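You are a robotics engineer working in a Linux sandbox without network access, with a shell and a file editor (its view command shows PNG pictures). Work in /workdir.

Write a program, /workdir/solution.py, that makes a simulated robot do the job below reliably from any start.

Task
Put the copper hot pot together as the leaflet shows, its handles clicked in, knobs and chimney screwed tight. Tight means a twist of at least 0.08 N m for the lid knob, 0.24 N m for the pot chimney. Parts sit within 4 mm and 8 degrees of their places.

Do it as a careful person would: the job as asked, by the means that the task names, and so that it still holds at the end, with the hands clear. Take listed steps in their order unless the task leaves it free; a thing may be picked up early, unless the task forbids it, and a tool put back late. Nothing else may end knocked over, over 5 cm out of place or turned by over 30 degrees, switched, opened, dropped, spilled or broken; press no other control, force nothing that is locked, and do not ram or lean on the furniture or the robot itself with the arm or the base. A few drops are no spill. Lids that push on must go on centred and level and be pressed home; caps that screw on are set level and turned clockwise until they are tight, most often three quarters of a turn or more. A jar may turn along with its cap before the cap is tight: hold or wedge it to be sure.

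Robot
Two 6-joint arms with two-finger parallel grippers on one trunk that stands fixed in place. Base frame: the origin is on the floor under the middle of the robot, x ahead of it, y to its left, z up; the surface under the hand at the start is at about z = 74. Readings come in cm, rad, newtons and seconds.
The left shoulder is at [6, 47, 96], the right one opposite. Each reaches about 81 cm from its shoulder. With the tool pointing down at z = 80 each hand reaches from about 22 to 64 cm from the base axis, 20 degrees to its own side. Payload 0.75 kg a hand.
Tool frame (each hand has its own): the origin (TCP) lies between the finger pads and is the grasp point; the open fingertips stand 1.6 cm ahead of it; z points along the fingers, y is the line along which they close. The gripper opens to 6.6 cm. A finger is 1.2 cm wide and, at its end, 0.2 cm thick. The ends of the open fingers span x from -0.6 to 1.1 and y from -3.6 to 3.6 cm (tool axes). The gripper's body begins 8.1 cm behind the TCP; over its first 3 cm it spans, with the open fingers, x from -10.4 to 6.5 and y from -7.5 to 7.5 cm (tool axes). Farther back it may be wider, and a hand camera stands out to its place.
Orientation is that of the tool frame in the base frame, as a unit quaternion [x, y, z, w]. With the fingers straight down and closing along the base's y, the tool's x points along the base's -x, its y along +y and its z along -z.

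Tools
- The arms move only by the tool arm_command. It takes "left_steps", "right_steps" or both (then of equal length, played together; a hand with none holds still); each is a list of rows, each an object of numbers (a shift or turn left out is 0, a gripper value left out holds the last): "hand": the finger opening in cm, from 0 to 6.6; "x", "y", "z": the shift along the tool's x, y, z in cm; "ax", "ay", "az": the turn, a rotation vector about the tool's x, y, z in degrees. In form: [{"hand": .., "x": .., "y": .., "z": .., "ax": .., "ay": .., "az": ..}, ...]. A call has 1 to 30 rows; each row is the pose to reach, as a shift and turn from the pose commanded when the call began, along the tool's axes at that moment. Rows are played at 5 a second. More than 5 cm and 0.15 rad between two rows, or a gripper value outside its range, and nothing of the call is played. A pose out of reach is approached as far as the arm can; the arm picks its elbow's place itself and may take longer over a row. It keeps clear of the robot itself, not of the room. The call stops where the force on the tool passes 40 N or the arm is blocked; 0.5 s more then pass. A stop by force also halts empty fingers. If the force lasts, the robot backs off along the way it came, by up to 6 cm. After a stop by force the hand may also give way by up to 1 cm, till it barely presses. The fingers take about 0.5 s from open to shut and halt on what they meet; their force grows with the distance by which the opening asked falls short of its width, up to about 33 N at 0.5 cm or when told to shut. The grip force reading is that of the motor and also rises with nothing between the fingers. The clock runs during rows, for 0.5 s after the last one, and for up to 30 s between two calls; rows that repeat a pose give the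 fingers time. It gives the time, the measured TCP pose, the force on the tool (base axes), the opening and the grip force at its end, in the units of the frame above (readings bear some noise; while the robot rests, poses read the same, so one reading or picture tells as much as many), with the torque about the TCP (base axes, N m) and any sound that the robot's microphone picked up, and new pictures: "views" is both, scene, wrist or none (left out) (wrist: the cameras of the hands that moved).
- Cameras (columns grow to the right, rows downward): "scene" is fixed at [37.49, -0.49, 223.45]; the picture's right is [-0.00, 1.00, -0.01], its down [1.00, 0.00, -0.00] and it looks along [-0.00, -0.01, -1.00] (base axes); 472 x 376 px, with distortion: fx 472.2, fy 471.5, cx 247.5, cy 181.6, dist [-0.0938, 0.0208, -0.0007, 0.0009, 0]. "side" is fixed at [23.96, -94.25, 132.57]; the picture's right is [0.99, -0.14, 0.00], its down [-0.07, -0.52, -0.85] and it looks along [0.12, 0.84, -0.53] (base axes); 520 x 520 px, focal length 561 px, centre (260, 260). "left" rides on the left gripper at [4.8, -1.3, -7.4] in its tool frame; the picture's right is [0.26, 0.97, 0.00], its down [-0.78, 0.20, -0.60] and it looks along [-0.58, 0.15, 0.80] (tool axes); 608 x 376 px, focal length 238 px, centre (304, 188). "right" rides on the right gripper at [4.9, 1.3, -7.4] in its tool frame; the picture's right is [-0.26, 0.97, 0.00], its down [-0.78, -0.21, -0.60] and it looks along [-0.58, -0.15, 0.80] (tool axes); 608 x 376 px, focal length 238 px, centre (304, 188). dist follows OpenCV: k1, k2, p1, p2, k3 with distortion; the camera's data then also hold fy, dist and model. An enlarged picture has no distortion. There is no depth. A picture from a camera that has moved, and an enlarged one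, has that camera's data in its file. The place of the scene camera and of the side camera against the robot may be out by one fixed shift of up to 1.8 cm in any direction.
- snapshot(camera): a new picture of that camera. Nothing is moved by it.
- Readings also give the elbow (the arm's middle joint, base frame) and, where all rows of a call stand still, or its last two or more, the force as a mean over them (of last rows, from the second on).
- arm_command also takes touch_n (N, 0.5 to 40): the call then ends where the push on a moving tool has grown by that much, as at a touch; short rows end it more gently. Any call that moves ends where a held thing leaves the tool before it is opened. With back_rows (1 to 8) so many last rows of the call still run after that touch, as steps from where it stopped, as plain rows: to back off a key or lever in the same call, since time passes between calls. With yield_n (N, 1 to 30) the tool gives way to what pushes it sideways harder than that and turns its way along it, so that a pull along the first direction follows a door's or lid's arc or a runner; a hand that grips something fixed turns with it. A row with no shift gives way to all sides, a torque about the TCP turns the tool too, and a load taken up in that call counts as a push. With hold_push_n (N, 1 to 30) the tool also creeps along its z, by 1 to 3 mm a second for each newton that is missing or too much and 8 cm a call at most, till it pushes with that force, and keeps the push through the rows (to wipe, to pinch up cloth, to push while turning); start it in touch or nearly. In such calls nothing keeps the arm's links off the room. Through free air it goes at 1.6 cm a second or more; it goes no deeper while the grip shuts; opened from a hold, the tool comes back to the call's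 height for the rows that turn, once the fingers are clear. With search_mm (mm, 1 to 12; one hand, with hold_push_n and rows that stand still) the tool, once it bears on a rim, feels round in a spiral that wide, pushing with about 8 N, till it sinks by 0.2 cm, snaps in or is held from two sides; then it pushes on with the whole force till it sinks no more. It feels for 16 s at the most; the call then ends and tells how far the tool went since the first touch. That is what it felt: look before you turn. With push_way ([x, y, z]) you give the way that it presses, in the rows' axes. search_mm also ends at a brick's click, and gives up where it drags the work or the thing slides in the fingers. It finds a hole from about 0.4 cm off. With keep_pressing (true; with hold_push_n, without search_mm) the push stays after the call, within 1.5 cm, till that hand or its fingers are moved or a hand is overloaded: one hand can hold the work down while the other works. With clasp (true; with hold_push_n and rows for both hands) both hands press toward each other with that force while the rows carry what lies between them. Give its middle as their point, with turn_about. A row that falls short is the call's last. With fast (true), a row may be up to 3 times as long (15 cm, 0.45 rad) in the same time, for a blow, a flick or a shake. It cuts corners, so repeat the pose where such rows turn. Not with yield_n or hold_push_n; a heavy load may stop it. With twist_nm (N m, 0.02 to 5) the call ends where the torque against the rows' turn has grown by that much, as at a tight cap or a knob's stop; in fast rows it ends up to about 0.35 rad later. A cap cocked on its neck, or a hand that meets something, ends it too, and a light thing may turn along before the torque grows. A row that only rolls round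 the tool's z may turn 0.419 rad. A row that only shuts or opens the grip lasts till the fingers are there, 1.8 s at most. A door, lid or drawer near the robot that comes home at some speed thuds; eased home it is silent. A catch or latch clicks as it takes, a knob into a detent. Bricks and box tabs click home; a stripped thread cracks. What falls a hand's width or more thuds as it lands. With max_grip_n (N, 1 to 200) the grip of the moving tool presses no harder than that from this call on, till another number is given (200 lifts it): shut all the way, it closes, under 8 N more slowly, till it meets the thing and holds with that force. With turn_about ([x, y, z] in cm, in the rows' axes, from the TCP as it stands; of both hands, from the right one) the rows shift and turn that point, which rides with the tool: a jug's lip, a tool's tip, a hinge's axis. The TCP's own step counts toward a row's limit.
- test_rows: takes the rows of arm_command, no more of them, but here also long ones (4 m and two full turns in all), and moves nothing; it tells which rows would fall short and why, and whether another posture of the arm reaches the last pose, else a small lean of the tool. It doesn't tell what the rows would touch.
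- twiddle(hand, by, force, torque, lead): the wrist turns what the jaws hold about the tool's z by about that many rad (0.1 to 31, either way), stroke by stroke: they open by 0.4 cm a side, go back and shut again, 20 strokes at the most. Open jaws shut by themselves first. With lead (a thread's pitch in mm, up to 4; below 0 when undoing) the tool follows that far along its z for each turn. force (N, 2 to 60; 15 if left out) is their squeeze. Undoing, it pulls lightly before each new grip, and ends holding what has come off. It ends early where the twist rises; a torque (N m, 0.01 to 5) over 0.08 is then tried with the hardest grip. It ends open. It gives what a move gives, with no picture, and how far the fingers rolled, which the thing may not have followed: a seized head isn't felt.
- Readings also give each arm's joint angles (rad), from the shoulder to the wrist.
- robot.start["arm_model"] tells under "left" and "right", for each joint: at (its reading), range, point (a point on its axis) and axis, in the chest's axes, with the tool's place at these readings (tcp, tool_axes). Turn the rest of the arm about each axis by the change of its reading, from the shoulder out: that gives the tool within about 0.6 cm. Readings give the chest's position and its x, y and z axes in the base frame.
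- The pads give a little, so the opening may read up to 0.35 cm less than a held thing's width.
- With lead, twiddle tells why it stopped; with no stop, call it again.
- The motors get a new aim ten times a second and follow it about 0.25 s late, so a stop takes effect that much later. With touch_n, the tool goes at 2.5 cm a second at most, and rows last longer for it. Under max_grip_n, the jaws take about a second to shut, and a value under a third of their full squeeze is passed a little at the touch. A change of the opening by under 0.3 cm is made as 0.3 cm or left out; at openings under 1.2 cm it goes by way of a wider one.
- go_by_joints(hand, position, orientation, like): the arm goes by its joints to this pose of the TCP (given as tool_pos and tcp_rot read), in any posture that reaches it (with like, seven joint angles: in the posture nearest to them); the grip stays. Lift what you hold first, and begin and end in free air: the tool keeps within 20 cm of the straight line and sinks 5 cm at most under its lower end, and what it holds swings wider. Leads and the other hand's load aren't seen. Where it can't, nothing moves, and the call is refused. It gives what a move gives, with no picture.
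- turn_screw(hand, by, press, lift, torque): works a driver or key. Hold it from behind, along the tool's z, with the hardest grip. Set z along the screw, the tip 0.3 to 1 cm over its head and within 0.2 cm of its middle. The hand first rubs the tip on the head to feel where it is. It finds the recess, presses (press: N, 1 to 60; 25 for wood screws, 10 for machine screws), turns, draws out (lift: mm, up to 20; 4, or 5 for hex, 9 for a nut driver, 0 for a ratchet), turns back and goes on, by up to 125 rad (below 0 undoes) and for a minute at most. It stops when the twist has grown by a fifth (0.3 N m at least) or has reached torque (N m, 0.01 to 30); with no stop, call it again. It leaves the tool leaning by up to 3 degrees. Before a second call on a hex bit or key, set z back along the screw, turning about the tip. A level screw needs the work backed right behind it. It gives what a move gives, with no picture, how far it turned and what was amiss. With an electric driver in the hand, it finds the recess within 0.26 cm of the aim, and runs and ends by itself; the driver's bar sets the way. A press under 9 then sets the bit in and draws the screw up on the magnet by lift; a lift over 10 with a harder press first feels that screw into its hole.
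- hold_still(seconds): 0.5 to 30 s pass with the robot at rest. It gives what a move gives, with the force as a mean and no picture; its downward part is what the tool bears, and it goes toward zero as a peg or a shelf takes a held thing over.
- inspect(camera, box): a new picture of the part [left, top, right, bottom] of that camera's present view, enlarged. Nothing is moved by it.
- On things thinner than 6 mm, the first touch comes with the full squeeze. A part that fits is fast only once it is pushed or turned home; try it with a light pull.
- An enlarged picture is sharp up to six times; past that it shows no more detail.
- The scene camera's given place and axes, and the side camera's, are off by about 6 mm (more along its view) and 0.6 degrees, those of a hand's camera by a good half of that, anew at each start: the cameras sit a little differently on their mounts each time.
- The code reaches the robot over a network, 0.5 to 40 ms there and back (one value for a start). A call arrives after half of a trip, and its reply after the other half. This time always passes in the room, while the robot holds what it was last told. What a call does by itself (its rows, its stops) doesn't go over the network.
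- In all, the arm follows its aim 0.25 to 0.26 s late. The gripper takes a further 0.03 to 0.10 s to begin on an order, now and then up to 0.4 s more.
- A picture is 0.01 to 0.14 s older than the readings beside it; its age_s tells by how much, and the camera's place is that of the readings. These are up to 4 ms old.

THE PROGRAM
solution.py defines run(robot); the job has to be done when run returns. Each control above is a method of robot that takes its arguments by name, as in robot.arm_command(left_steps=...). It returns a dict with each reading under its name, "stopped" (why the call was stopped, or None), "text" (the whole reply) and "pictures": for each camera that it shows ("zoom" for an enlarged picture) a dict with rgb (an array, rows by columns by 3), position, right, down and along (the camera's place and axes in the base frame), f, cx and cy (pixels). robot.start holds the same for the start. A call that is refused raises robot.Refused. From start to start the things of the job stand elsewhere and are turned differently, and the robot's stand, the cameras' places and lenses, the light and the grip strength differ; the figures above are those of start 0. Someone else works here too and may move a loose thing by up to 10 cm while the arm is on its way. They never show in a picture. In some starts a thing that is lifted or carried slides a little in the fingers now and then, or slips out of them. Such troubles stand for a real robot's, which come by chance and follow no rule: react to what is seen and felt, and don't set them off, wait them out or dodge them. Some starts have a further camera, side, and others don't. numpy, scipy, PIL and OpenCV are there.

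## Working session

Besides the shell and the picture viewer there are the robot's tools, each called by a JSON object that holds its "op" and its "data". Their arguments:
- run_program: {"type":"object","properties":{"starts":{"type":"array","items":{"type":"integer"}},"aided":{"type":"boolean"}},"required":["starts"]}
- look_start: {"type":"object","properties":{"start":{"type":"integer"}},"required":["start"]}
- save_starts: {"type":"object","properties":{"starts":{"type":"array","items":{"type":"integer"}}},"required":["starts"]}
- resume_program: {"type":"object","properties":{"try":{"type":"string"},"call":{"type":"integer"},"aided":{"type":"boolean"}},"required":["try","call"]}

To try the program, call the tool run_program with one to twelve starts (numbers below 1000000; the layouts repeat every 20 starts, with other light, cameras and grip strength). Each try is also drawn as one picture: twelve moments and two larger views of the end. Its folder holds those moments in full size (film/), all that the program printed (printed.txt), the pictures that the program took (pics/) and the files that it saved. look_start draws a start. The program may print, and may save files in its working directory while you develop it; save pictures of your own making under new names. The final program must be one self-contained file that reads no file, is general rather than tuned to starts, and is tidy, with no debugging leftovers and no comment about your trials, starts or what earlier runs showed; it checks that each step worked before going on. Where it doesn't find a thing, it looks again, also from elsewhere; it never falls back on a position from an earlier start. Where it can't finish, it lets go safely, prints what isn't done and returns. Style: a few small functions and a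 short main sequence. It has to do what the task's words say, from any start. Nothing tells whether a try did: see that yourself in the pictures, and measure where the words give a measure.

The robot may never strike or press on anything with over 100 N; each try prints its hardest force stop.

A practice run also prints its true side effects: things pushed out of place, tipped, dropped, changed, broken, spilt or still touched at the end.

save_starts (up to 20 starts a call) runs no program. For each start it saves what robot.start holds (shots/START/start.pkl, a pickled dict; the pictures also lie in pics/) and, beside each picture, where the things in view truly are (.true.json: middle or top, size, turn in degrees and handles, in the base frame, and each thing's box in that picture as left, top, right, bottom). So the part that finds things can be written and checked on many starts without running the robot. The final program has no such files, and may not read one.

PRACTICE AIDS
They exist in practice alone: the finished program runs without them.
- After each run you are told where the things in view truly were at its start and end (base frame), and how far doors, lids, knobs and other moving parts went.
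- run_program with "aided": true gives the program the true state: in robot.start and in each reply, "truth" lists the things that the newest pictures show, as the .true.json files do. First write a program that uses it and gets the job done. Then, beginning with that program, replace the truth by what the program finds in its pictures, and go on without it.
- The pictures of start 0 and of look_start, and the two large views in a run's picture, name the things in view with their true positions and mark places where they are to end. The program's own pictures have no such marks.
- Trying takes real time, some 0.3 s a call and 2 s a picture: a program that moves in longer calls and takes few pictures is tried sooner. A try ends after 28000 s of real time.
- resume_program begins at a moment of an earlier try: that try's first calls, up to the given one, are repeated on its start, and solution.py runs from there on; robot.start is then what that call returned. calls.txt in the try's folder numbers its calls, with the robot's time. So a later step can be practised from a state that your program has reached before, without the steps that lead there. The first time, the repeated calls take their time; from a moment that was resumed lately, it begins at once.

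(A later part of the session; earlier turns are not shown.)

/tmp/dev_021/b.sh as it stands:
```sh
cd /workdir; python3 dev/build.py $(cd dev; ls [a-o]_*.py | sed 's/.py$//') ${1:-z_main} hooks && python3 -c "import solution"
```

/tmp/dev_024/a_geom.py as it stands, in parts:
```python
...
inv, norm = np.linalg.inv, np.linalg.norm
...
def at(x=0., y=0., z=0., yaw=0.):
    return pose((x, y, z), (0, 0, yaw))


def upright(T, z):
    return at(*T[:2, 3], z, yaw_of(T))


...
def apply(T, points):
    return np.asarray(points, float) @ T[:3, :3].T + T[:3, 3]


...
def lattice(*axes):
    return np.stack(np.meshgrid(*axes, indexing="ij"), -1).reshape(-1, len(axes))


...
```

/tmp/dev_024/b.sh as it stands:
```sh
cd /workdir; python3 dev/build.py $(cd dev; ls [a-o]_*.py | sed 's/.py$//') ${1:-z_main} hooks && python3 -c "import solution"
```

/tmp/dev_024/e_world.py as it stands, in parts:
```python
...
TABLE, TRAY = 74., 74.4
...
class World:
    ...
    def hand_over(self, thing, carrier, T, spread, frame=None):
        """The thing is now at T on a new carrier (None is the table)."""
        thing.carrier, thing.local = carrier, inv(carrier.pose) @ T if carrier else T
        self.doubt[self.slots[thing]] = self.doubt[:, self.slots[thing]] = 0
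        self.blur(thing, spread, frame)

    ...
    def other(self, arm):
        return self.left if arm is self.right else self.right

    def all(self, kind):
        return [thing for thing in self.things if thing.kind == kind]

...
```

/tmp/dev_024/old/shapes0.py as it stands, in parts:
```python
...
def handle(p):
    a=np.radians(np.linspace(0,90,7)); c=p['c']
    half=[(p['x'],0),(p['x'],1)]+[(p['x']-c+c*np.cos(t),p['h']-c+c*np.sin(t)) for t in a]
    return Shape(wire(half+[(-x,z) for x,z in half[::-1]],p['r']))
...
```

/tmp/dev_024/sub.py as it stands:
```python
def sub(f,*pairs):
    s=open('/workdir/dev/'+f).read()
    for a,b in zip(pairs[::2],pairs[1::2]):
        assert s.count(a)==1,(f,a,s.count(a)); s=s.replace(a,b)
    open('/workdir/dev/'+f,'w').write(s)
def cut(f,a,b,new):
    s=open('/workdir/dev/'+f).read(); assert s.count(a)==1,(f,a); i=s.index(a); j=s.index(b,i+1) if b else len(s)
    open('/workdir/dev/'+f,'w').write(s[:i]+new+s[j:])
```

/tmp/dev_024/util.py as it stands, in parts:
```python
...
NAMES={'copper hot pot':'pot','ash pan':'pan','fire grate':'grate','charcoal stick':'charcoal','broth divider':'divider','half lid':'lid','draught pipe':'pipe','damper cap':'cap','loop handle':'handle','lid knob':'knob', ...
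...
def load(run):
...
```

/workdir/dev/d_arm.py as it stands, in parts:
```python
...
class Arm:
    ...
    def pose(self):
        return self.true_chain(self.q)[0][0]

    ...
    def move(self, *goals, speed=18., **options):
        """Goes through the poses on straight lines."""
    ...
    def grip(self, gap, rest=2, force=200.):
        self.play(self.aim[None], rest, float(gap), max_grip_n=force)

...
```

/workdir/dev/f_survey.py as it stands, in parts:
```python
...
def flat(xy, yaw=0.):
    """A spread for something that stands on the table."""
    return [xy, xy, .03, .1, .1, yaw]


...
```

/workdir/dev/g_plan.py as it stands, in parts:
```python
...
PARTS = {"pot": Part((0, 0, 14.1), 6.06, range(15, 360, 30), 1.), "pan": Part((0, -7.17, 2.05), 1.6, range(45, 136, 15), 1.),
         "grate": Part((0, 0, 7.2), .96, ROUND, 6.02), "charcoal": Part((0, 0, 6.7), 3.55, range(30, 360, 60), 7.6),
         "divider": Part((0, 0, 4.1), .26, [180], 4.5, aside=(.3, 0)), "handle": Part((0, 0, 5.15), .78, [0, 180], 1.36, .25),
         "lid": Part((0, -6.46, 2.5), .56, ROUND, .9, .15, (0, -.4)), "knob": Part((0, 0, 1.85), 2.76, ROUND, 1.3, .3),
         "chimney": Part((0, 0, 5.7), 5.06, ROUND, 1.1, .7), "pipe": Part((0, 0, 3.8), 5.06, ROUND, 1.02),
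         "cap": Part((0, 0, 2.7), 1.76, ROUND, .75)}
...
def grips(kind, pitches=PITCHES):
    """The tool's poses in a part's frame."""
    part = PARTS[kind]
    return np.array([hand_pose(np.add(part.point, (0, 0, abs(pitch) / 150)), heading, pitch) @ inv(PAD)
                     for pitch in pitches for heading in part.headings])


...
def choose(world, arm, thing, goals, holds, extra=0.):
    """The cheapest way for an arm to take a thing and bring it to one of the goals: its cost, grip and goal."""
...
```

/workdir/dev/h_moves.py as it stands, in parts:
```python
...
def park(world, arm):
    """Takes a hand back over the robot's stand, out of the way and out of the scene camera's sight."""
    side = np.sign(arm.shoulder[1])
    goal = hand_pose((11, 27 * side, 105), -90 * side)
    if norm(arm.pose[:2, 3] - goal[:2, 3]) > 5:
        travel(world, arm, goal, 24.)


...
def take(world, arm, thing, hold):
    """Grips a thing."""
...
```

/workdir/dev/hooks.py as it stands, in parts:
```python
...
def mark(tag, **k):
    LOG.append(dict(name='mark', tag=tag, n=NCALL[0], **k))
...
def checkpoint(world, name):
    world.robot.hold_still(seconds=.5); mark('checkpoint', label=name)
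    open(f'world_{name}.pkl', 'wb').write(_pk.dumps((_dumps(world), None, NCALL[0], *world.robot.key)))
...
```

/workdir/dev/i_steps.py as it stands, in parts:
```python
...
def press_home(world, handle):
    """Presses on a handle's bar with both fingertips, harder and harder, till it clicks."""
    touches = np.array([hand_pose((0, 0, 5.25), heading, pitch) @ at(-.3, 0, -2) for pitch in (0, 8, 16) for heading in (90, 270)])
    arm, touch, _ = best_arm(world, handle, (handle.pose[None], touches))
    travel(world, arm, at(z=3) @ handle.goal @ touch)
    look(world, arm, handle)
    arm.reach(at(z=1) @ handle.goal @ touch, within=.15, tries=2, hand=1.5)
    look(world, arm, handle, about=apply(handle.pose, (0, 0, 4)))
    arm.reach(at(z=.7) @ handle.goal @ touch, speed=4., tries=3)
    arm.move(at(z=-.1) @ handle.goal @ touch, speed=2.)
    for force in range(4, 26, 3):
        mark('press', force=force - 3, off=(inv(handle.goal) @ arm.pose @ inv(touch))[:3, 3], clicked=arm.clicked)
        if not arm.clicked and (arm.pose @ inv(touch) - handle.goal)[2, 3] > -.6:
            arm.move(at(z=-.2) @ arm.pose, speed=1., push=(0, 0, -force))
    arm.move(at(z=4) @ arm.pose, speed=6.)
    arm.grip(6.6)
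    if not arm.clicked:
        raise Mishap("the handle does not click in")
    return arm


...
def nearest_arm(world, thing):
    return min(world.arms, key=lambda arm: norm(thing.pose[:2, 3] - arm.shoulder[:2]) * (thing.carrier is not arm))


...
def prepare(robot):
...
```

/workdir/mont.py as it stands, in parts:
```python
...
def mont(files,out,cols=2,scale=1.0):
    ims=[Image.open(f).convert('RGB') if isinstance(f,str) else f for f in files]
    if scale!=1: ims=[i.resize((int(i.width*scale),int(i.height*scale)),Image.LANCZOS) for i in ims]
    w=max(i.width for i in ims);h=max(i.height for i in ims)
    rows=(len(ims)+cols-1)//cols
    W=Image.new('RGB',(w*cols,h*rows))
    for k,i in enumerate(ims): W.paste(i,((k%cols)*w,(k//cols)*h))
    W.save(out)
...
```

View /workdir/pics/m.png

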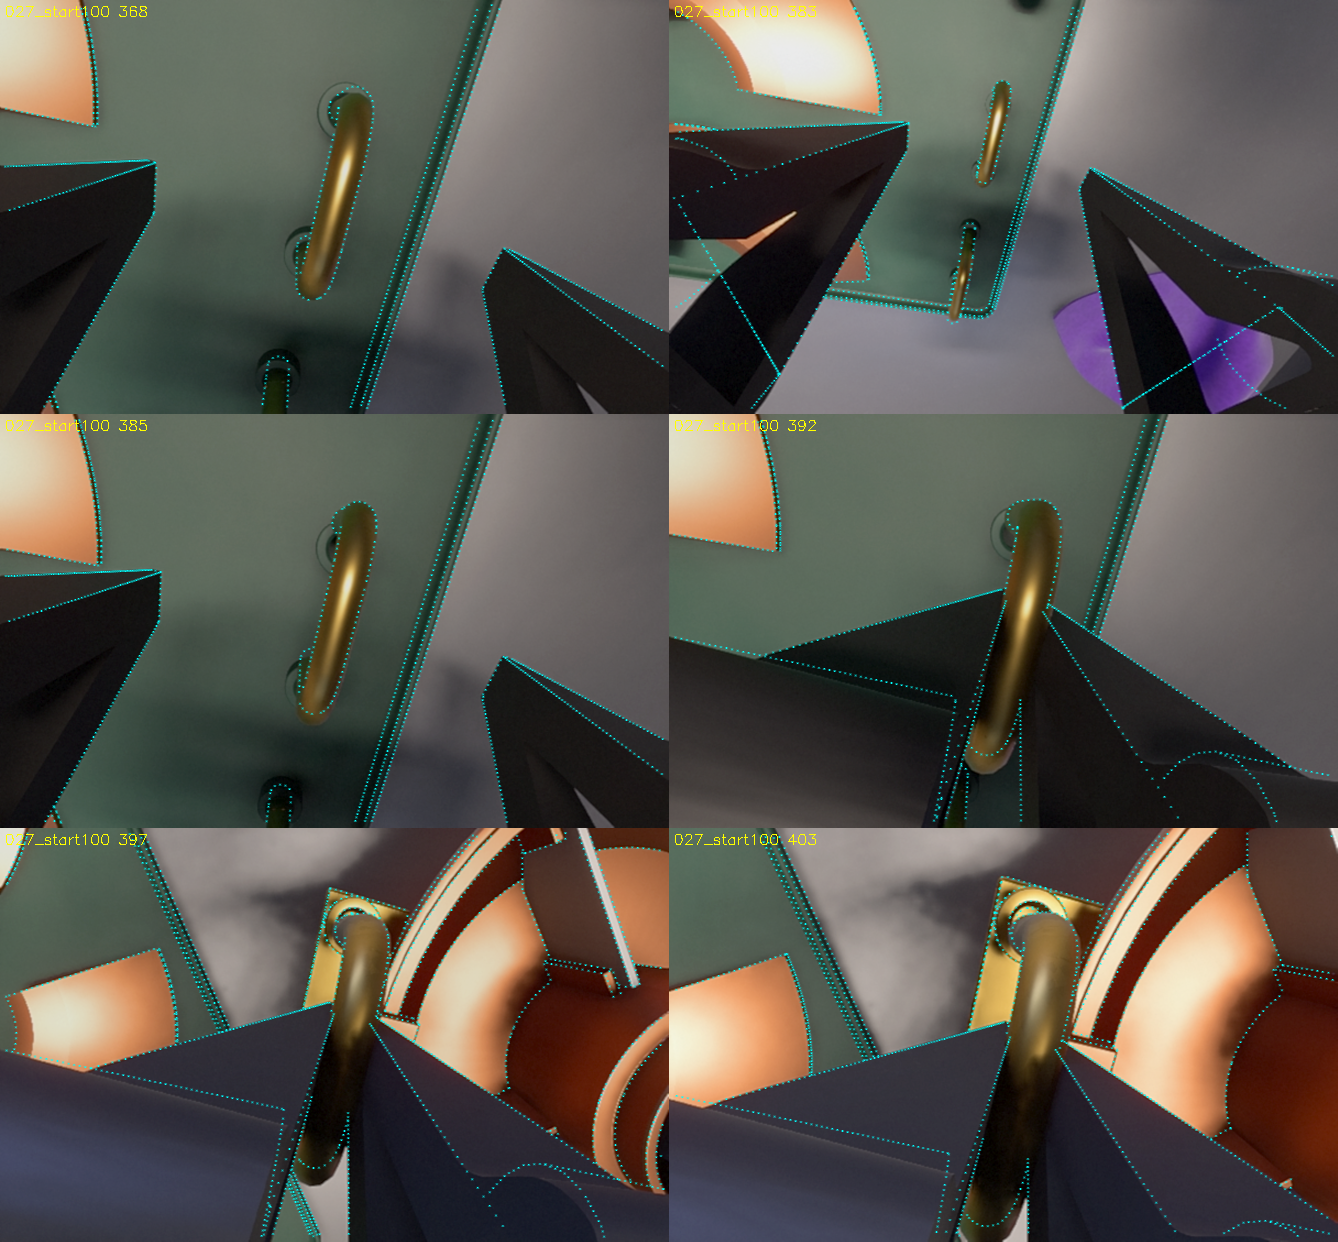

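```bash
cd /workdir
cat > /tmp/l9.py <<'E'
import sys
sys.path.insert(0,'/workdir/dev')
from util import *
from collections import defaultdict
G=defaultdict(list)
for run in sys.argv[1:]:
    L=pickle.load(open(f'/workdir/runs/{run}/log.pkl','rb')); held=None; prev=None; out=[]
    for l in L[1:]:
        if l['tag']=='refine':
            h=[(k,T,c) for k,T,c,g in l['things'] if c in('left','right')]; held=h[0] if h else None
        if l['name']=='arm_command':
            r=l['reply']; s='left' if 'left_steps' in l['args'] else 'right'
            if 'lift' in l['who']: prev=None; lifted=True
            if not any(w in l['who'] for w in('lift','lower_in','slide_in','put_down')) or any(w in l['who'] for w in('let_go','sinks','advances')): prev=None; continue
            T=pose(r[s+'_tool_pos'],Rotation.from_quat(r[s+'_tcp_rot']).as_rotvec(degrees=True))
            ts=[t for t in r.get('truth') or [] if 'pot' not in t['name'] and t['centre'][2]>76]
            if not ts: continue
            if prev is None and 'lift' not in l['who']: continue
            if prev is None: t=min(ts,key=lambda t:norm(np.array(t['centre'])-T[:3,3]-(0,0,-2))); name=t['name']; G[name].append(r[s+'_finger_gap'])
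            ts=[t for t in ts if t['name']==name]
            if not ts: continue
            t=min(ts,key=lambda t:norm(np.array(t['centre'])-T[:3,3])); loc=apply(inv(T),t['centre'])
            if prev is not None and (norm(loc-prev[0])>.33 or abs(t['tilt']-prev[1])>2): out.append(f"{l['n']} {name[-6:]} {loc-prev[0]} t{prev[1]}>{t['tilt']} {l['who'][-5]}")
            prev=loc,t['tilt']
    print(run,len(out),'; '.join(out)[:700])
for k,v in G.items(): print(k,np.percentile(v,[0,5,50,95,100]))
E
python3 /tmp/l9.py 024_start1{00,01,02,03,04,05,06,07,08,09,11}
```

```text
024_start100 21 59 sh pan [ 0.02 -0.07  0.04] t0>4 travel; 61 sh pan [-0.17  0.04 -0.06] t4>9 move; 110  grate [-0.06  0.37  0.06] t0>0 travel; 140  stick [0.59 0.14 0.13] t0>0 travel; 179 ivider [-0.46  0.27  0.2 ] t0>0 travel; 215 ivider [-0.42 -0.43  0.18] t0>0 travel; 252 ivider [0.42 0.47 0.15] t0>1 travel; 335 ivider [-0.54 -0.15  0.2 ] t0>0 travel; 376 handle [ 0.18 -0.62  0.16] t1>0 travel; 443 handle [-0.57 -0.06 -0.17] t1>1 travel; 476 lf lid [ 0.08  0.44 -0.29] t1>0 travel; 514 lf lid [0.56 0.38 0.45] t0>0 travel; 784 d knob [-0.24  0.31 -0.08] t0>0 travel; 925 t pipe [ 0.07 -0.41  6.02] t0>0 travel; 926 t pipe [ 26.75 -10.1   10.43] t0>0 travel; 927 t pipe [-0.05 -0.08 -2.64] t0>0 move; 929 t pi
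024_start101 17 57 sh pan [ 0.09 -0.07  0.11] t0>3 travel; 59 sh pan [0.33 0.07 0.12] t3>10 move; 105  grate [ 0.23  0.23 -0.11] t1>0 travel; 133  stick [-0.37  0.09 -0.3 ] t1>0 travel; 171 ivider [ 0.02  0.79 -0.32] t5>6 travel; 223 ivider [-0.42  0.03 -0.27] t0>0 travel; 292 ivider [ 0.55  0.11 -0.41] t0>0 travel; 370 ivider [-0.43  0.39 -0.36] t0>1 travel; 473 handle [-0.16  0.32 -0.04] t1>1 travel; 502 lf lid [0.3  0.24 0.18] t0>0 travel; 948 t pipe [-0.09  0.18  4.46] t0>0 travel; 949 t pipe [-20.88 -20.49  12.1 ] t0>0 travel; 950 t pipe [ 0.04 -0.05 -2.54] t0>0 move; 952 t pipe [ 0.23 -0.22 -1.15] t0>0 move; 954 t pipe [-0.04  0.03 -0.46] t0>0 move; 1205 t pipe [ 0.05  0.37 -0.3 ] t0>1 travel; 1236 er
024_start102 12 56 sh pan [ 0.08 -0.1   0.  ] t0>4 travel; 58 sh pan [ 0.26 -0.03  0.26] t4>9 move; 115  grate [-0.29 -0.24  0.06] t0>1 travel; 143  stick [ 0.45  0.17 -0.01] t0>0 travel; 182 ivider [ 0.49 -0.29 -0.07] t0>1 travel; 214 ivider [ 0.43  0.26 -0.05] t0>1 travel; 246 ivider [-0.33 -0.32  0.03] t0>0 travel; 313 ivider [ 0.44 -0.06  0.04] t0>0 travel; 369 handle [-0.29  0.17  0.09] t1>1 travel; 519 handle [-0.25  0.26  0.04] t2>2 travel; 610 lf lid [ 0.36 -0.17 -0.13] t0>1 travel; 686 lf lid [ 0.34 -0.15 -0.19] t0>1 travel
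024_start103 9 59 sh pan [ 0.07 -0.24  0.06] t0>4 travel; 62 sh pan [0.26 0.03 0.18] t4>10 move; 108  grate [ 0.57 -0.25 -0.16] t0>0 travel; 140  stick [-0.88 -0.25 -0.17] t0>1 travel; 173 ivider [ 0.74 -0.44 -0.09] t0>3 travel; 205 ivider [ 0.27  0.56 -0.27] t0>0 travel; 247 ivider [-0.51 -0.82 -0.39] t0>1 travel; 314 ivider [ 0.62  0.19 -0.32] t0>0 travel; 494 lf lid [ 0.33 -0.21 -0.57] t0>3 travel
024_start104 20 58 sh pan [-0.61  0.18  0.53] t1>4 travel; 59 sh pan [-0.06 -0.42 -0.06] t4>4 move; 61 sh pan [-0.38 -0.44 -0.3 ] t4>10 move; 109  grate [-0.33  0.06 -0.16] t0>0 travel; 140  stick [ 0.29  0.21 -0.06] t1>1 travel; 179 ivider [-0.3   0.2  -0.16] t0>0 travel; 254 ivider [ 0.15  0.26 -0.27] t0>1 travel; 338 ivider [-0.26 -0.19 -0.1 ] t0>0 travel; 388 handle [ 0.1  -0.18  0.69] t1>3 travel; 452 handle [ 0.19 -0.44  0.21] t1>0 travel; 483 lf lid [-0.43 -0.27  0.05] t1>0 travel; 511 lf lid [-0.59 -0.25  0.55] t0>0 travel; 574 d knob [-0.36 -0.27  0.29] t0>1 travel; 755 d knob [-0.18 -0.42  0.27] t1>1 travel; 889 t pipe [-0.2  -0.2   6.77] t0>0 travel; 890 t pipe [ -2.52 -26.34   8.57] t0>0 travel;
024_start105 21 54 sh pan [-0.46  0.06 -0.14] t0>0 travel; 55 sh pan [-0.48 -0.16 -0.14] t0>3 travel; 56 sh pan [0.59 0.21 0.12] t3>4 move; 58 sh pan [ 0.    0.06 -0.1 ] t4>10 move; 133  stick [0.34 0.19 0.2 ] t1>0 travel; 173 ivider [-0.35  0.25  0.18] t0>1 travel; 213 ivider [-0.27 -0.28  0.16] t0>0 travel; 250 ivider [0.21 0.4  0.28] t0>0 travel; 318 ivider [-0.28 -0.    0.23] t0>1 travel; 356 handle [ 0.03 -0.78 -0.02] t1>1 travel; 418 handle [ 1.19 -0.36 -0.05] t0>1 travel; 450 lf lid [-0.48 -0.92  0.1 ] t0>0 travel; 479 lf lid [-0.79 -1.02 -0.5 ] t0>0 travel; 548 d knob [-0.77 -0.38 -0.12] t0>1 travel; 726 d knob [-0.91 -0.39 -0.01] t0>1 travel; 863 t pipe [-0.38  0.01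 10.55] t0>0 travel; 864 t pipe [
024_start106 20 59 sh pan [ 0.15  0.14 -0.07] t0>4 travel; 61 sh pan [-0.07 -0.01 -0.02] t4>10 move; 107  grate [ 0.35 -0.45 -0.13] t0>0 travel; 135  stick [-0.72 -0.33 -0.28] t0>0 travel; 174 ivider [ 0.5  -0.77 -0.33] t0>1 travel; 210 ivider [ 0.48  0.41 -0.2 ] t0>0 travel; 256 ivider [-0.84 -0.76  0.1 ] t0>5 travel; 339 ivider [ 0.72 -0.04 -0.16] t0>0 travel; 462 handle [-0.43  0.08  0.14] t1>1 travel; 496 lf lid [ 0.06  0.41 -0.05] t0>0 travel; 529 lf lid [0.17 0.38 0.23] t0>0 travel; 774 d knob [-0.04  0.36  0.23] t0>2 travel; 910 t pipe [-0.14  0.48  8.77] t0>0 travel; 911 t pipe [ 14.45 -18.61   7.72] t0>0 travel; 912 t pipe [ 0.03 -0.14 -2.49] t0>0 move; 914 t pipe [-0.34 -0.15 -1.22] t0>0 move; 916
024_start107 24 75 sh pan [0.04 0.08 0.01] t0>4 travel; 77 sh pan [-0.27  0.01 -0.08] t4>10 move; 119  grate [ 0.42 -0.25 -0.24] t1>1 travel; 159  stick [0.21 0.71 0.06] t0>1 travel; 160  stick [-0.68 -0.   -0.13] t1>0 travel; 204 ivider [ 0.39 -0.51 -0.42] t1>1 travel; 242 ivider [ 0.26  0.49 -0.35] t1>0 travel; 312 ivider [ 0.07 -0.78 -0.3 ] t1>4 travel; 380 ivider [-0.04 -0.87 -0.47] t0>1 travel; 419 handle [-0.43 -0.36  0.13] t0>1 travel; 506 handle [-0.45 -0.12  0.11] t0>1 travel; 541 lf lid [-0.04 -0.4  -0.03] t1>1 travel; 572 lf lid [-0.22 -0.25  0.5 ] t0>1 travel; 636 d knob [-0.09 -0.37  0.13] t1>2 travel; 820 d knob [0.22 0.29 0.12] t1>1 travel; 962 t pipe [-0.19  0.27  7.8 ] t0>0 travel; 963 t pi
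024_start108 15 86 sh pan [-0.15 -0.08 -0.01] t0>4 travel; 88 sh pan [0.02 0.06 0.03] t4>10 move; 173  stick [ 0.04 -0.45 -0.07] t0>0 travel; 210 ivider [ 0.1   0.33 -0.08] t0>0 travel; 281 ivider [ 0.46 -0.09  0.03] t0>1 travel; 460 handle [ 0.37 -0.05 -0.15] t1>1 travel; 493 lf lid [ 0.11 -0.29 -0.2 ] t0>0 travel; 525 lf lid [-0.39 -0.26 -0.13] t0>0 travel; 931 t pipe [ 0.29  0.52 10.31] t0>0 travel; 932 t pipe [-12.8  -16.21   6.31] t0>0 travel; 933 t pipe [-0.04 -0.08 -2.4 ] t0>0 move; 935 t pipe [ 0.36 -0.4  -0.94] t0>0 move; 937 t pipe [-0.02  0.21 -0.42] t0>0 move; 1049 t pipe [0.04 0.4  0.17] t0>0 travel; 1100 er cap [-0.06  0.44  0.09] t1>1 travel
024_start109 20 57 sh pan [-0.39  0.31 -0.15] t0>3 travel; 59 sh pan [-0.18 -0.02 -0.19] t3>10 move; 114  grate [-0.39  0.59 -0.07] t1>1 travel; 152  stick [ 0.98 -0.28  0.04] t1>0 travel; 192 ivider [ 0.03  1.19 -0.07] t0>0 travel; 226 ivider [-0.5  -0.46 -0.02] t0>1 travel; 308 ivider [ 0.81  1.4  -0.07] t0>1 travel; 380 ivider [ 0.69  1.53 -0.04] t0>0 travel; 412 handle [ 1.63 -0.02  0.15] t1>1 travel; 500 handle [ 1.12 -0.78  0.17] t0>1 travel; 535 lf lid [-0.24 -1.21  0.08] t0>0 travel; 572 lf lid [-0.9  -1.23  0.05] t0>1 travel; 601 d knob [ 0.81 -1.17  0.25] t0>0 travel; 739 d knob [-1.11 -0.02  0.14] t1>2 travel; 878 t pipe [-0.65  0.03  9.99] t0>0 travel; 879 t pipe [  9.98 -20.64   6.64] t0>0 trav
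024_start111 18 56 sh pan [ 0.01 -0.04 -0.02] t0>3 travel; 58 sh pan [ 0.12 -0.01  0.17] t3>10 move; 105  grate [ 0.4   0.06 -0.24] t1>1 travel; 136  stick [ 0.09  0.49 -0.36] t0>0 travel; 176 ivider [ 0.35  0.85 -0.33] t0>0 travel; 212 ivider [-0.49  0.23 -0.37] t0>0 travel; 250 ivider [ 0.7  -0.24 -0.63] t0>1 travel; 335 ivider [-0.39  0.62 -0.36] t0>0 travel; 447 handle [-0.22  0.33 -0.23] t0>0 travel; 477 lf lid [ 0.34  0.15 -0.  ] t0>0 travel; 541 lf lid [ 0.29 -0.07 -0.25] t0>1 travel; 893 t pipe [0.14 0.73 5.81] t0>0 travel; 894 t pipe [-19.96 -17.25  12.91] t0>0 travel; 895 t pipe [ 0.03 -0.52 -2.61] t0>0 move; 897 t pipe [-0.09  0.06 -0.99] t0>0 move; 900 t pipe [ 0.   -0.05 -0.48] t0>0 move; 1010 
ash pan [1.47 1.47 1.48 1.49 1.5 ]
fire grate [0.87 0.88 0.9  0.92 0.92]
charcoal stick [3.45 3.46 3.48 3.5  3.5 ]
broth divider [0.12 0.12 0.14 0.17 0.17]
loop handle [0.   0.66 0.68 0.7  0.71]
half lid [0.45 0.45 0.46 0.49 0.49]
lid knob [2.61 2.61 2.62 2.69 2.69]
draught pipe [4.86 4.86 4.99 5.13 5.17]
damper cap [1.66 1.66 1.67 1.68 1.68]
```

```bash
cd /workdir; cat > /tmp/e3.py <<'E'
import sys; sys.path.insert(0,'/workdir/dev')
from sub import *
cut('i_steps.py','    for force in range(4, 26, 3):','    arm.move(at(z=4) @ arm.pose','''    for force, shift in lattice([7, 10, 13, 16, 20], [0, .3, -.3]):
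        height = (arm.pose @ inv(touch) - handle.goal)[2, 3]
        if arm.clicked or height < -.7:
            break
        arm.move(handle.goal @ at(shift, 0, height - .2) @ touch, speed=1., push=(0, 0, -force))
        mark('press', force=force, shift=shift, off=(inv(handle.goal) @ arm.pose @ inv(touch))[:3, 3], clicked=arm.clicked)
''')
E
python3 /tmp/e3.py; sed -n '/^def prepare/,$p' dev/i_steps.py | head -5; cat > dev/z_drop.py <<'E'


def run(robot):
    world = prepare(robot)
    luck = np.random.default_rng(int(abs(robot.start['left_tool_pos'][0]) * 1000))
    dropped = []
    for kind in ["divider"] * 4 + ["handle"] * 2 + ["charcoal", "knob", "grate"]:
        thing = min((t for t in world.all(kind) if t not in dropped), key=lambda t: t.pose[0, 3]); dropped.append(thing)
        arm = nearest_arm(world, thing)
        try:
            park(world, world.other(arm))
            take(world, arm, thing, choose(world, arm, thing, thing.pose[None], grips(kind, (0, 8, 16)))[1])
            h = luck.uniform(2.2, 4)
            arm.move(at(z=h) @ arm.pose, speed=4.)
            arm.grip(PARTS[kind].width + .5, rest=3); arm.grip(min(6.6, PARTS[kind].width + 1.2))
            mark('drop', kind=kind, h=h, was=thing.pose)
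        except Mishap as e:
            print(kind, e)
        if thing.carrier is arm: world.hand_over(thing, None, upright(thing.pose, TRAY), flat(1, 5))
        arm.move(at(z=5) @ arm.pose); arm.grip(6.6)
    for arm in world.arms: park(world, arm)
    checkpoint(world, 'dropped')
E
bash dev/b.sh z_drop
```

```text
def prepare(robot):
    world = World(robot)
    for arm in world.arms:
        side = np.sign(arm.shoulder[1])
        arm.swing_to(arm.postures(hand_pose((11, 27 * side, 105), -90 * side)[None])[0][0])
```

{"op": "run_program", "data": {"starts": [1,5,8,13], "aided": true}}

```text
start 1: the program ran to its end; ended at 246 s after 139 calls; force stops 0; side effects: none; picture: runs/028_start1/film.png
truly, at the start (base frame, cm): copper hot pot middle [49.5, -8.0, 81.2], turned -90.0 degrees; ash pan middle [32.9, 17.7, 76.0], turned 178.0 degrees; fire grate middle [39.9, -28.4, 78.5], turned -105.0 degrees; charcoal stick middle [37.6, -37.1, 78.1], turned -105.0 degrees; broth divider middle [32.5, -48.3, 76.9], turned -105.0 degrees; broth divider middle [36.4, -49.3, 76.9], turned -105.0 degrees; broth divider middle [40.3, -50.4, 76.9], turned -105.0 degrees; broth divider middle [44.1, -51.4, 76.9], turned -105.0 degrees; half lid middle [42.9, 18.2, 75.9], turned -92.0 degrees; half lid middle [55.7, 17.7, 75.9], turned -92.0 degrees; draught pipe middle [60.4, -34.9, 76.9], turned -105.0 degrees; damper cap middle [54.9, -43.8, 76.1], turned -105.0 degrees; loop handle middle [48.2, 35.0, 77.3], turned -92.0 degrees; loop handle middle [57.2, 34.6, 77.3], turned -92.0 degrees; lid knob middle [33.2, 35.7, 75.7], turned -92.0 degrees; lid knob middle [39.2, 35.4, 75.7], turned -92.0 degrees
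truly, at the end (base frame, cm): copper hot pot middle [49.5, -8.0, 81.2], turned -90.0 degrees; ash pan middle [32.9, 17.7, 76.0], turned 178.0 degrees; fire grate middle [39.9, -28.4, 78.5], turned -105.0 degrees; charcoal stick middle [37.5, -37.1, 78.1], turned -105.0 degrees; broth divider middle [32.6, -48.3, 76.9], turned -104.0 degrees; broth divider middle [36.4, -49.2, 76.9], turned -104.0 degrees; broth divider middle [42.6, -50.9, 75.9], turned -105.0 degrees; broth divider middle [44.2, -51.1, 78.6], turned -105.0 degrees; half lid middle [42.9, 18.2, 75.9], turned -92.0 degrees; half lid middle [55.7, 17.7, 75.9], turned -92.0 degrees; draught pipe middle [60.5, -34.9, 76.9], turned -105.0 degrees; damper cap middle [55.0, -43.8, 76.1], turned -105.0 degrees; loop handle middle [48.2, 35.0, 77.3], turned -92.0 degrees; loop handle middle [57.2, 34.6, 77.3], turned -92.0 degrees; lid knob middle [33.3, 35.6, 75.7], turned -92.0 degrees; lid knob middle [39.2, 35.4, 75.7], turned -92.0 degrees
divider the fingers closed to 1.05 cm on the divider

start 5: the program ran to its end; ended at 270 s after 149 calls; force stops 0; side effects: none; picture: runs/028_start5/film.png
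truly, at the start (base frame, cm): copper hot pot middle [46.4, 1.9, 81.2], turned -90.0 degrees; ash pan middle [27.5, 26.5, 76.0], turned 180.0 degrees; fire grate middle [29.8, -21.0, 78.5], turned -82.0 degrees; charcoal stick middle [31.0, -29.9, 78.1], turned -82.0 degrees; broth divider middle [30.6, -42.2, 76.9], turned -82.0 degrees; broth divider middle [34.6, -41.7, 76.9], turned -82.0 degrees; broth divider middle [38.5, -41.1, 76.9], turned -82.0 degrees; broth divider middle [42.5, -40.6, 76.9], turned -82.0 degrees; half lid middle [37.5, 27.5, 75.9], turned -90.0 degrees; half lid middle [50.3, 27.5, 75.9], turned -90.0 degrees; draught pipe middle [51.2, -19.2, 76.9], turned -82.0 degrees; damper cap middle [49.6, -29.5, 76.1], turned -82.0 degrees; loop handle middle [42.0, 44.5, 77.3], turned -90.0 degrees; loop handle middle [51.0, 44.5, 77.3], turned -90.0 degrees; lid knob middle [27.0, 44.5, 75.7], turned -90.0 degrees; lid knob middle [33.0, 44.5, 75.7], turned -90.0 degrees
truly, at the end (base frame, cm): copper hot pot middle [46.4, 1.9, 81.2], turned -90.0 degrees; ash pan middle [27.5, 26.5, 76.0], turned -180.0 degrees; fire grate middle [29.7, -21.1, 78.5], turned -82.0 degrees; charcoal stick middle [30.9, -30.1, 78.1], turned -82.0 degrees; broth divider middle [30.6, -42.2, 76.9], turned -80.0 degrees; broth divider middle [34.9, -43.5, 76.7], turned -81.0 degrees; broth divider middle [38.6, -41.2, 76.9], turned -80.0 degrees; broth divider middle [42.5, -40.7, 76.9], turned -83.0 degrees; half lid middle [37.5, 27.5, 75.9], turned -90.0 degrees; half lid middle [50.3, 27.5, 75.9], turned -90.0 degrees; draught pipe middle [51.2, -19.2, 76.9], turned -82.0 degrees; damper cap middle [49.6, -29.5, 76.1], turned -82.0 degrees; loop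 handle middle [42.0, 44.5, 77.3], turned -90.0 degrees; loop handle middle [51.1, 44.5, 77.3], turned -90.0 degrees; lid knob middle [27.3, 44.4, 75.7], turned -90.0 degrees; lid knob middle [33.0, 44.5, 75.7], turned -90.0 degrees

start 8: the program ran to its end; ended at 246 s after 141 calls; force stops 0; side effects: none; picture: runs/028_start8/film.png
truly, at the start (base frame, cm): copper hot pot middle [40.1, 2.1, 81.2], turned -5.0 degrees; ash pan middle [32.7, 26.7, 76.0], turned 179.0 degrees; fire grate middle [34.5, -21.0, 78.5], turned -88.0 degrees; charcoal stick middle [34.8, -30.0, 78.1], turned -88.0 degrees; broth divider middle [33.2, -42.1, 76.9], turned -88.0 degrees; broth divider middle [37.2, -42.0, 76.9], turned -88.0 degrees; broth divider middle [41.2, -41.9, 76.9], turned -88.0 degrees; broth divider middle [45.2, -41.7, 76.9], turned -88.0 degrees; half lid middle [42.7, 27.6, 75.9], turned -91.0 degrees; half lid middle [55.5, 27.4, 75.9], turned -91.0 degrees; draught pipe middle [56.0, -21.3, 76.9], turned -88.0 degrees; damper cap middle [53.4, -31.4, 76.1], turned -88.0 degrees; loop handle middle [47.5, 44.5, 77.3], turned -91.0 degrees; loop handle middle [56.5, 44.4, 77.3], turned -91.0 degrees; lid knob middle [32.5, 44.7, 75.7], turned -91.0 degrees; lid knob middle [38.5, 44.6, 75.7], turned -91.0 degrees
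truly, at the end (base frame, cm): copper hot pot middle [40.1, 2.1, 81.2], turned -5.0 degrees; ash pan middle [32.7, 26.7, 76.0], turned 179.0 degrees; fire grate middle [34.5, -21.0, 78.5], turned -88.0 degrees; charcoal stick middle [34.8, -30.0, 78.1], turned -88.0 degrees; broth divider middle [33.2, -42.2, 76.9], turned -88.0 degrees; broth divider middle [37.2, -42.0, 76.9], turned -88.0 degrees; broth divider middle [41.2, -41.8, 76.9], turned -89.0 degrees; broth divider middle [45.2, -41.5, 76.9], turned -87.0 degrees; half lid middle [42.7, 27.6, 75.9], turned -91.0 degrees; half lid middle [55.5, 27.4, 75.9], turned -91.0 degrees; draught pipe middle [56.0, -21.3, 76.9], turned -88.0 degrees; damper cap middle [53.4, -31.4, 76.1], turned -88.0 degrees; loop handle middle [47.5, 44.5, 77.3], turned -91.0 degrees; loop handle middle [56.6, 44.4, 77.3], turned -91.0 degrees; lid knob middle [32.6, 44.6, 75.7], turned -91.0 degrees; lid knob middle [38.5, 44.6, 75.7], turned -91.0 degrees

start 13: the program ran to its end; ended at 244 s after 139 calls; force stops 0; side effects: none; picture: runs/028_start13/film.png
truly, at the start (base frame, cm): copper hot pot middle [47.6, 2.0, 81.2], turned 3.0 degrees; ash pan middle [28.3, 26.7, 76.0], turned 179.0 degrees; fire grate middle [29.9, -19.4, 78.5], turned -90.0 degrees; charcoal stick middle [29.9, -28.4, 78.1], turned -90.0 degrees; broth divider middle [28.0, -40.5, 76.9], turned -90.0 degrees; broth divider middle [32.0, -40.5, 76.9], turned -90.0 degrees; broth divider middle [36.0, -40.5, 76.9], turned -90.0 degrees; broth divider middle [40.0, -40.5, 76.9], turned -90.0 degrees; half lid middle [38.3, 27.5, 75.9], turned -91.0 degrees; half lid middle [51.1, 27.3, 75.9], turned -91.0 degrees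; draught pipe middle [51.4, -20.4, 76.9], turned -90.0 degrees; damper cap middle [48.4, -30.4, 76.1], turned -90.0 degrees; loop handle middle [43.2, 44.4, 77.3], turned -91.0 degrees; loop handle middle [52.2, 44.3, 77.3], turned -91.0 degrees; lid knob middle [28.2, 44.7, 75.7], turned -91.0 degrees; lid knob middle [34.2, 44.6, 75.7], turned -91.0 degrees
truly, at the end (base frame, cm): copper hot pot middle [47.6, 2.0, 81.2], turned 3.0 degrees; ash pan middle [28.3, 26.7, 76.0], turned 179.0 degrees; fire grate middle [36.0, -26.8, 78.5], turned -71.0 degrees; charcoal stick middle [30.0, -28.4, 78.1], turned -90.0 degrees; broth divider middle [27.9, -40.3, 76.9], turned -89.0 degrees; broth divider middle [31.9, -40.6, 76.9], turned -90.0 degrees; broth divider middle [36.0, -40.6, 76.9], turned -90.0 degrees; broth divider middle [40.0, -42.4, 76.7], turned -90.0 degrees; half lid middle [38.3, 27.5, 75.9], turned -91.0 degrees; half lid middle [51.1, 27.3, 75.9], turned -91.0 degrees; draught pipe middle [51.4, -20.4, 76.9], turned -90.0 degrees; damper cap middle [48.4, -30.4, 76.1], turned -90.0 degrees; loop handle middle [43.2, 44.4, 77.3], turned -91.0 degrees; loop handle middle [52.2, 44.3, 77.3], turned -91.0 degrees; lid knob middle [28.3, 44.6, 75.7], turned -91.0 degrees; lid knob middle [34.2, 44.6, 75.7], turned -91.0 degrees
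grate the grate is not where it should be
```

```bash
cd /workdir; cat > /tmp/l10.py <<'E'
import sys
sys.path.insert(0,'/workdir/dev')
from util import *
ims=[]
for s in (1,5,8,13):
    run=f'028_start{s}'; L=load(run); out=''
    for l in L:
        if l['name']=='arm_command': last=l
        if l['tag']=='drop':
            ts=[t for t in last['reply']['truth'] if NAMES[t['name']]==l['kind']]; t=min(ts,key=lambda t:norm(np.array(t['centre'][:2])-l['was'][:2,3]))
            out+=f" {l['kind'][:3]}@{l['n']} h{l['h']:.1f} t{t['tilt']:.0f} z{t['foot_top_z'][0]}"
    print(s,out)
    pics=[l for l in L if l['name'] in('snapshot','inspect') and 'right' in str(l['args'])]
    want={1:[-6,-5,-2],5:[-10,-4,-2],8:[],13:[-4,-3]}[s]
    for k in want:
        p=list(pics[k]['reply']['pictures'].values())[0]; im=Image.fromarray((255*(p['rgb']/255.)**.7).astype(np.uint8)); ImageDraw.Draw(im).text((4,4),f"{s} {pics[k]['n']}"); ims.append(im)
mont(ims,'/workdir/pics/m.png',2,1)
E
python3 /tmp/l10.py
```

```text
1  div@28 h3.8 t0 z74.4 div@41 h3.2 t0 z74.4 div@54 h2.6 t8 z75.8 han@77 h3.5 t0 z74.4 han@89 h3.9 t0 z74.4 cha@103 h3.0 t0 z74.4 kno@118 h3.5 t0 z74.4 gra@135 h2.9 t0 z74.4
5  div@30 h3.2 t0 z74.4 div@43 h2.9 t43 z72.9 div@56 h3.5 t0 z74.4 div@72 h2.6 t0 z74.4 han@85 h3.9 t0 z74.4 han@98 h3.0 t0 z74.4 cha@113 h2.4 t0 z74.4 kno@129 h3.0 t0 z74.4 gra@144 h3.6 t0 z74.4
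8  div@29 h2.3 t0 z74.4 div@42 h3.3 t0 z74.4 div@55 h3.1 t0 z74.4 div@68 h3.0 t0 z74.4 han@81 h3.2 t0 z74.4 han@93 h3.4 t0 z74.4 cha@107 h2.3 t0 z74.4 kno@122 h3.8 t0 z74.4 gra@137 h2.2 t0 z74.4
13  div@29 h4.0 t0 z74.4 div@43 h2.6 t0 z74.4 div@57 h2.3 t8 z75.8 div@70 h3.1 t43 z72.9 han@84 h3.3 t0 z74.4 han@96 h3.2 t0 z74.4 cha@111 h2.7 t0 z74.4 kno@127 h3.0 t0 z74.4
```

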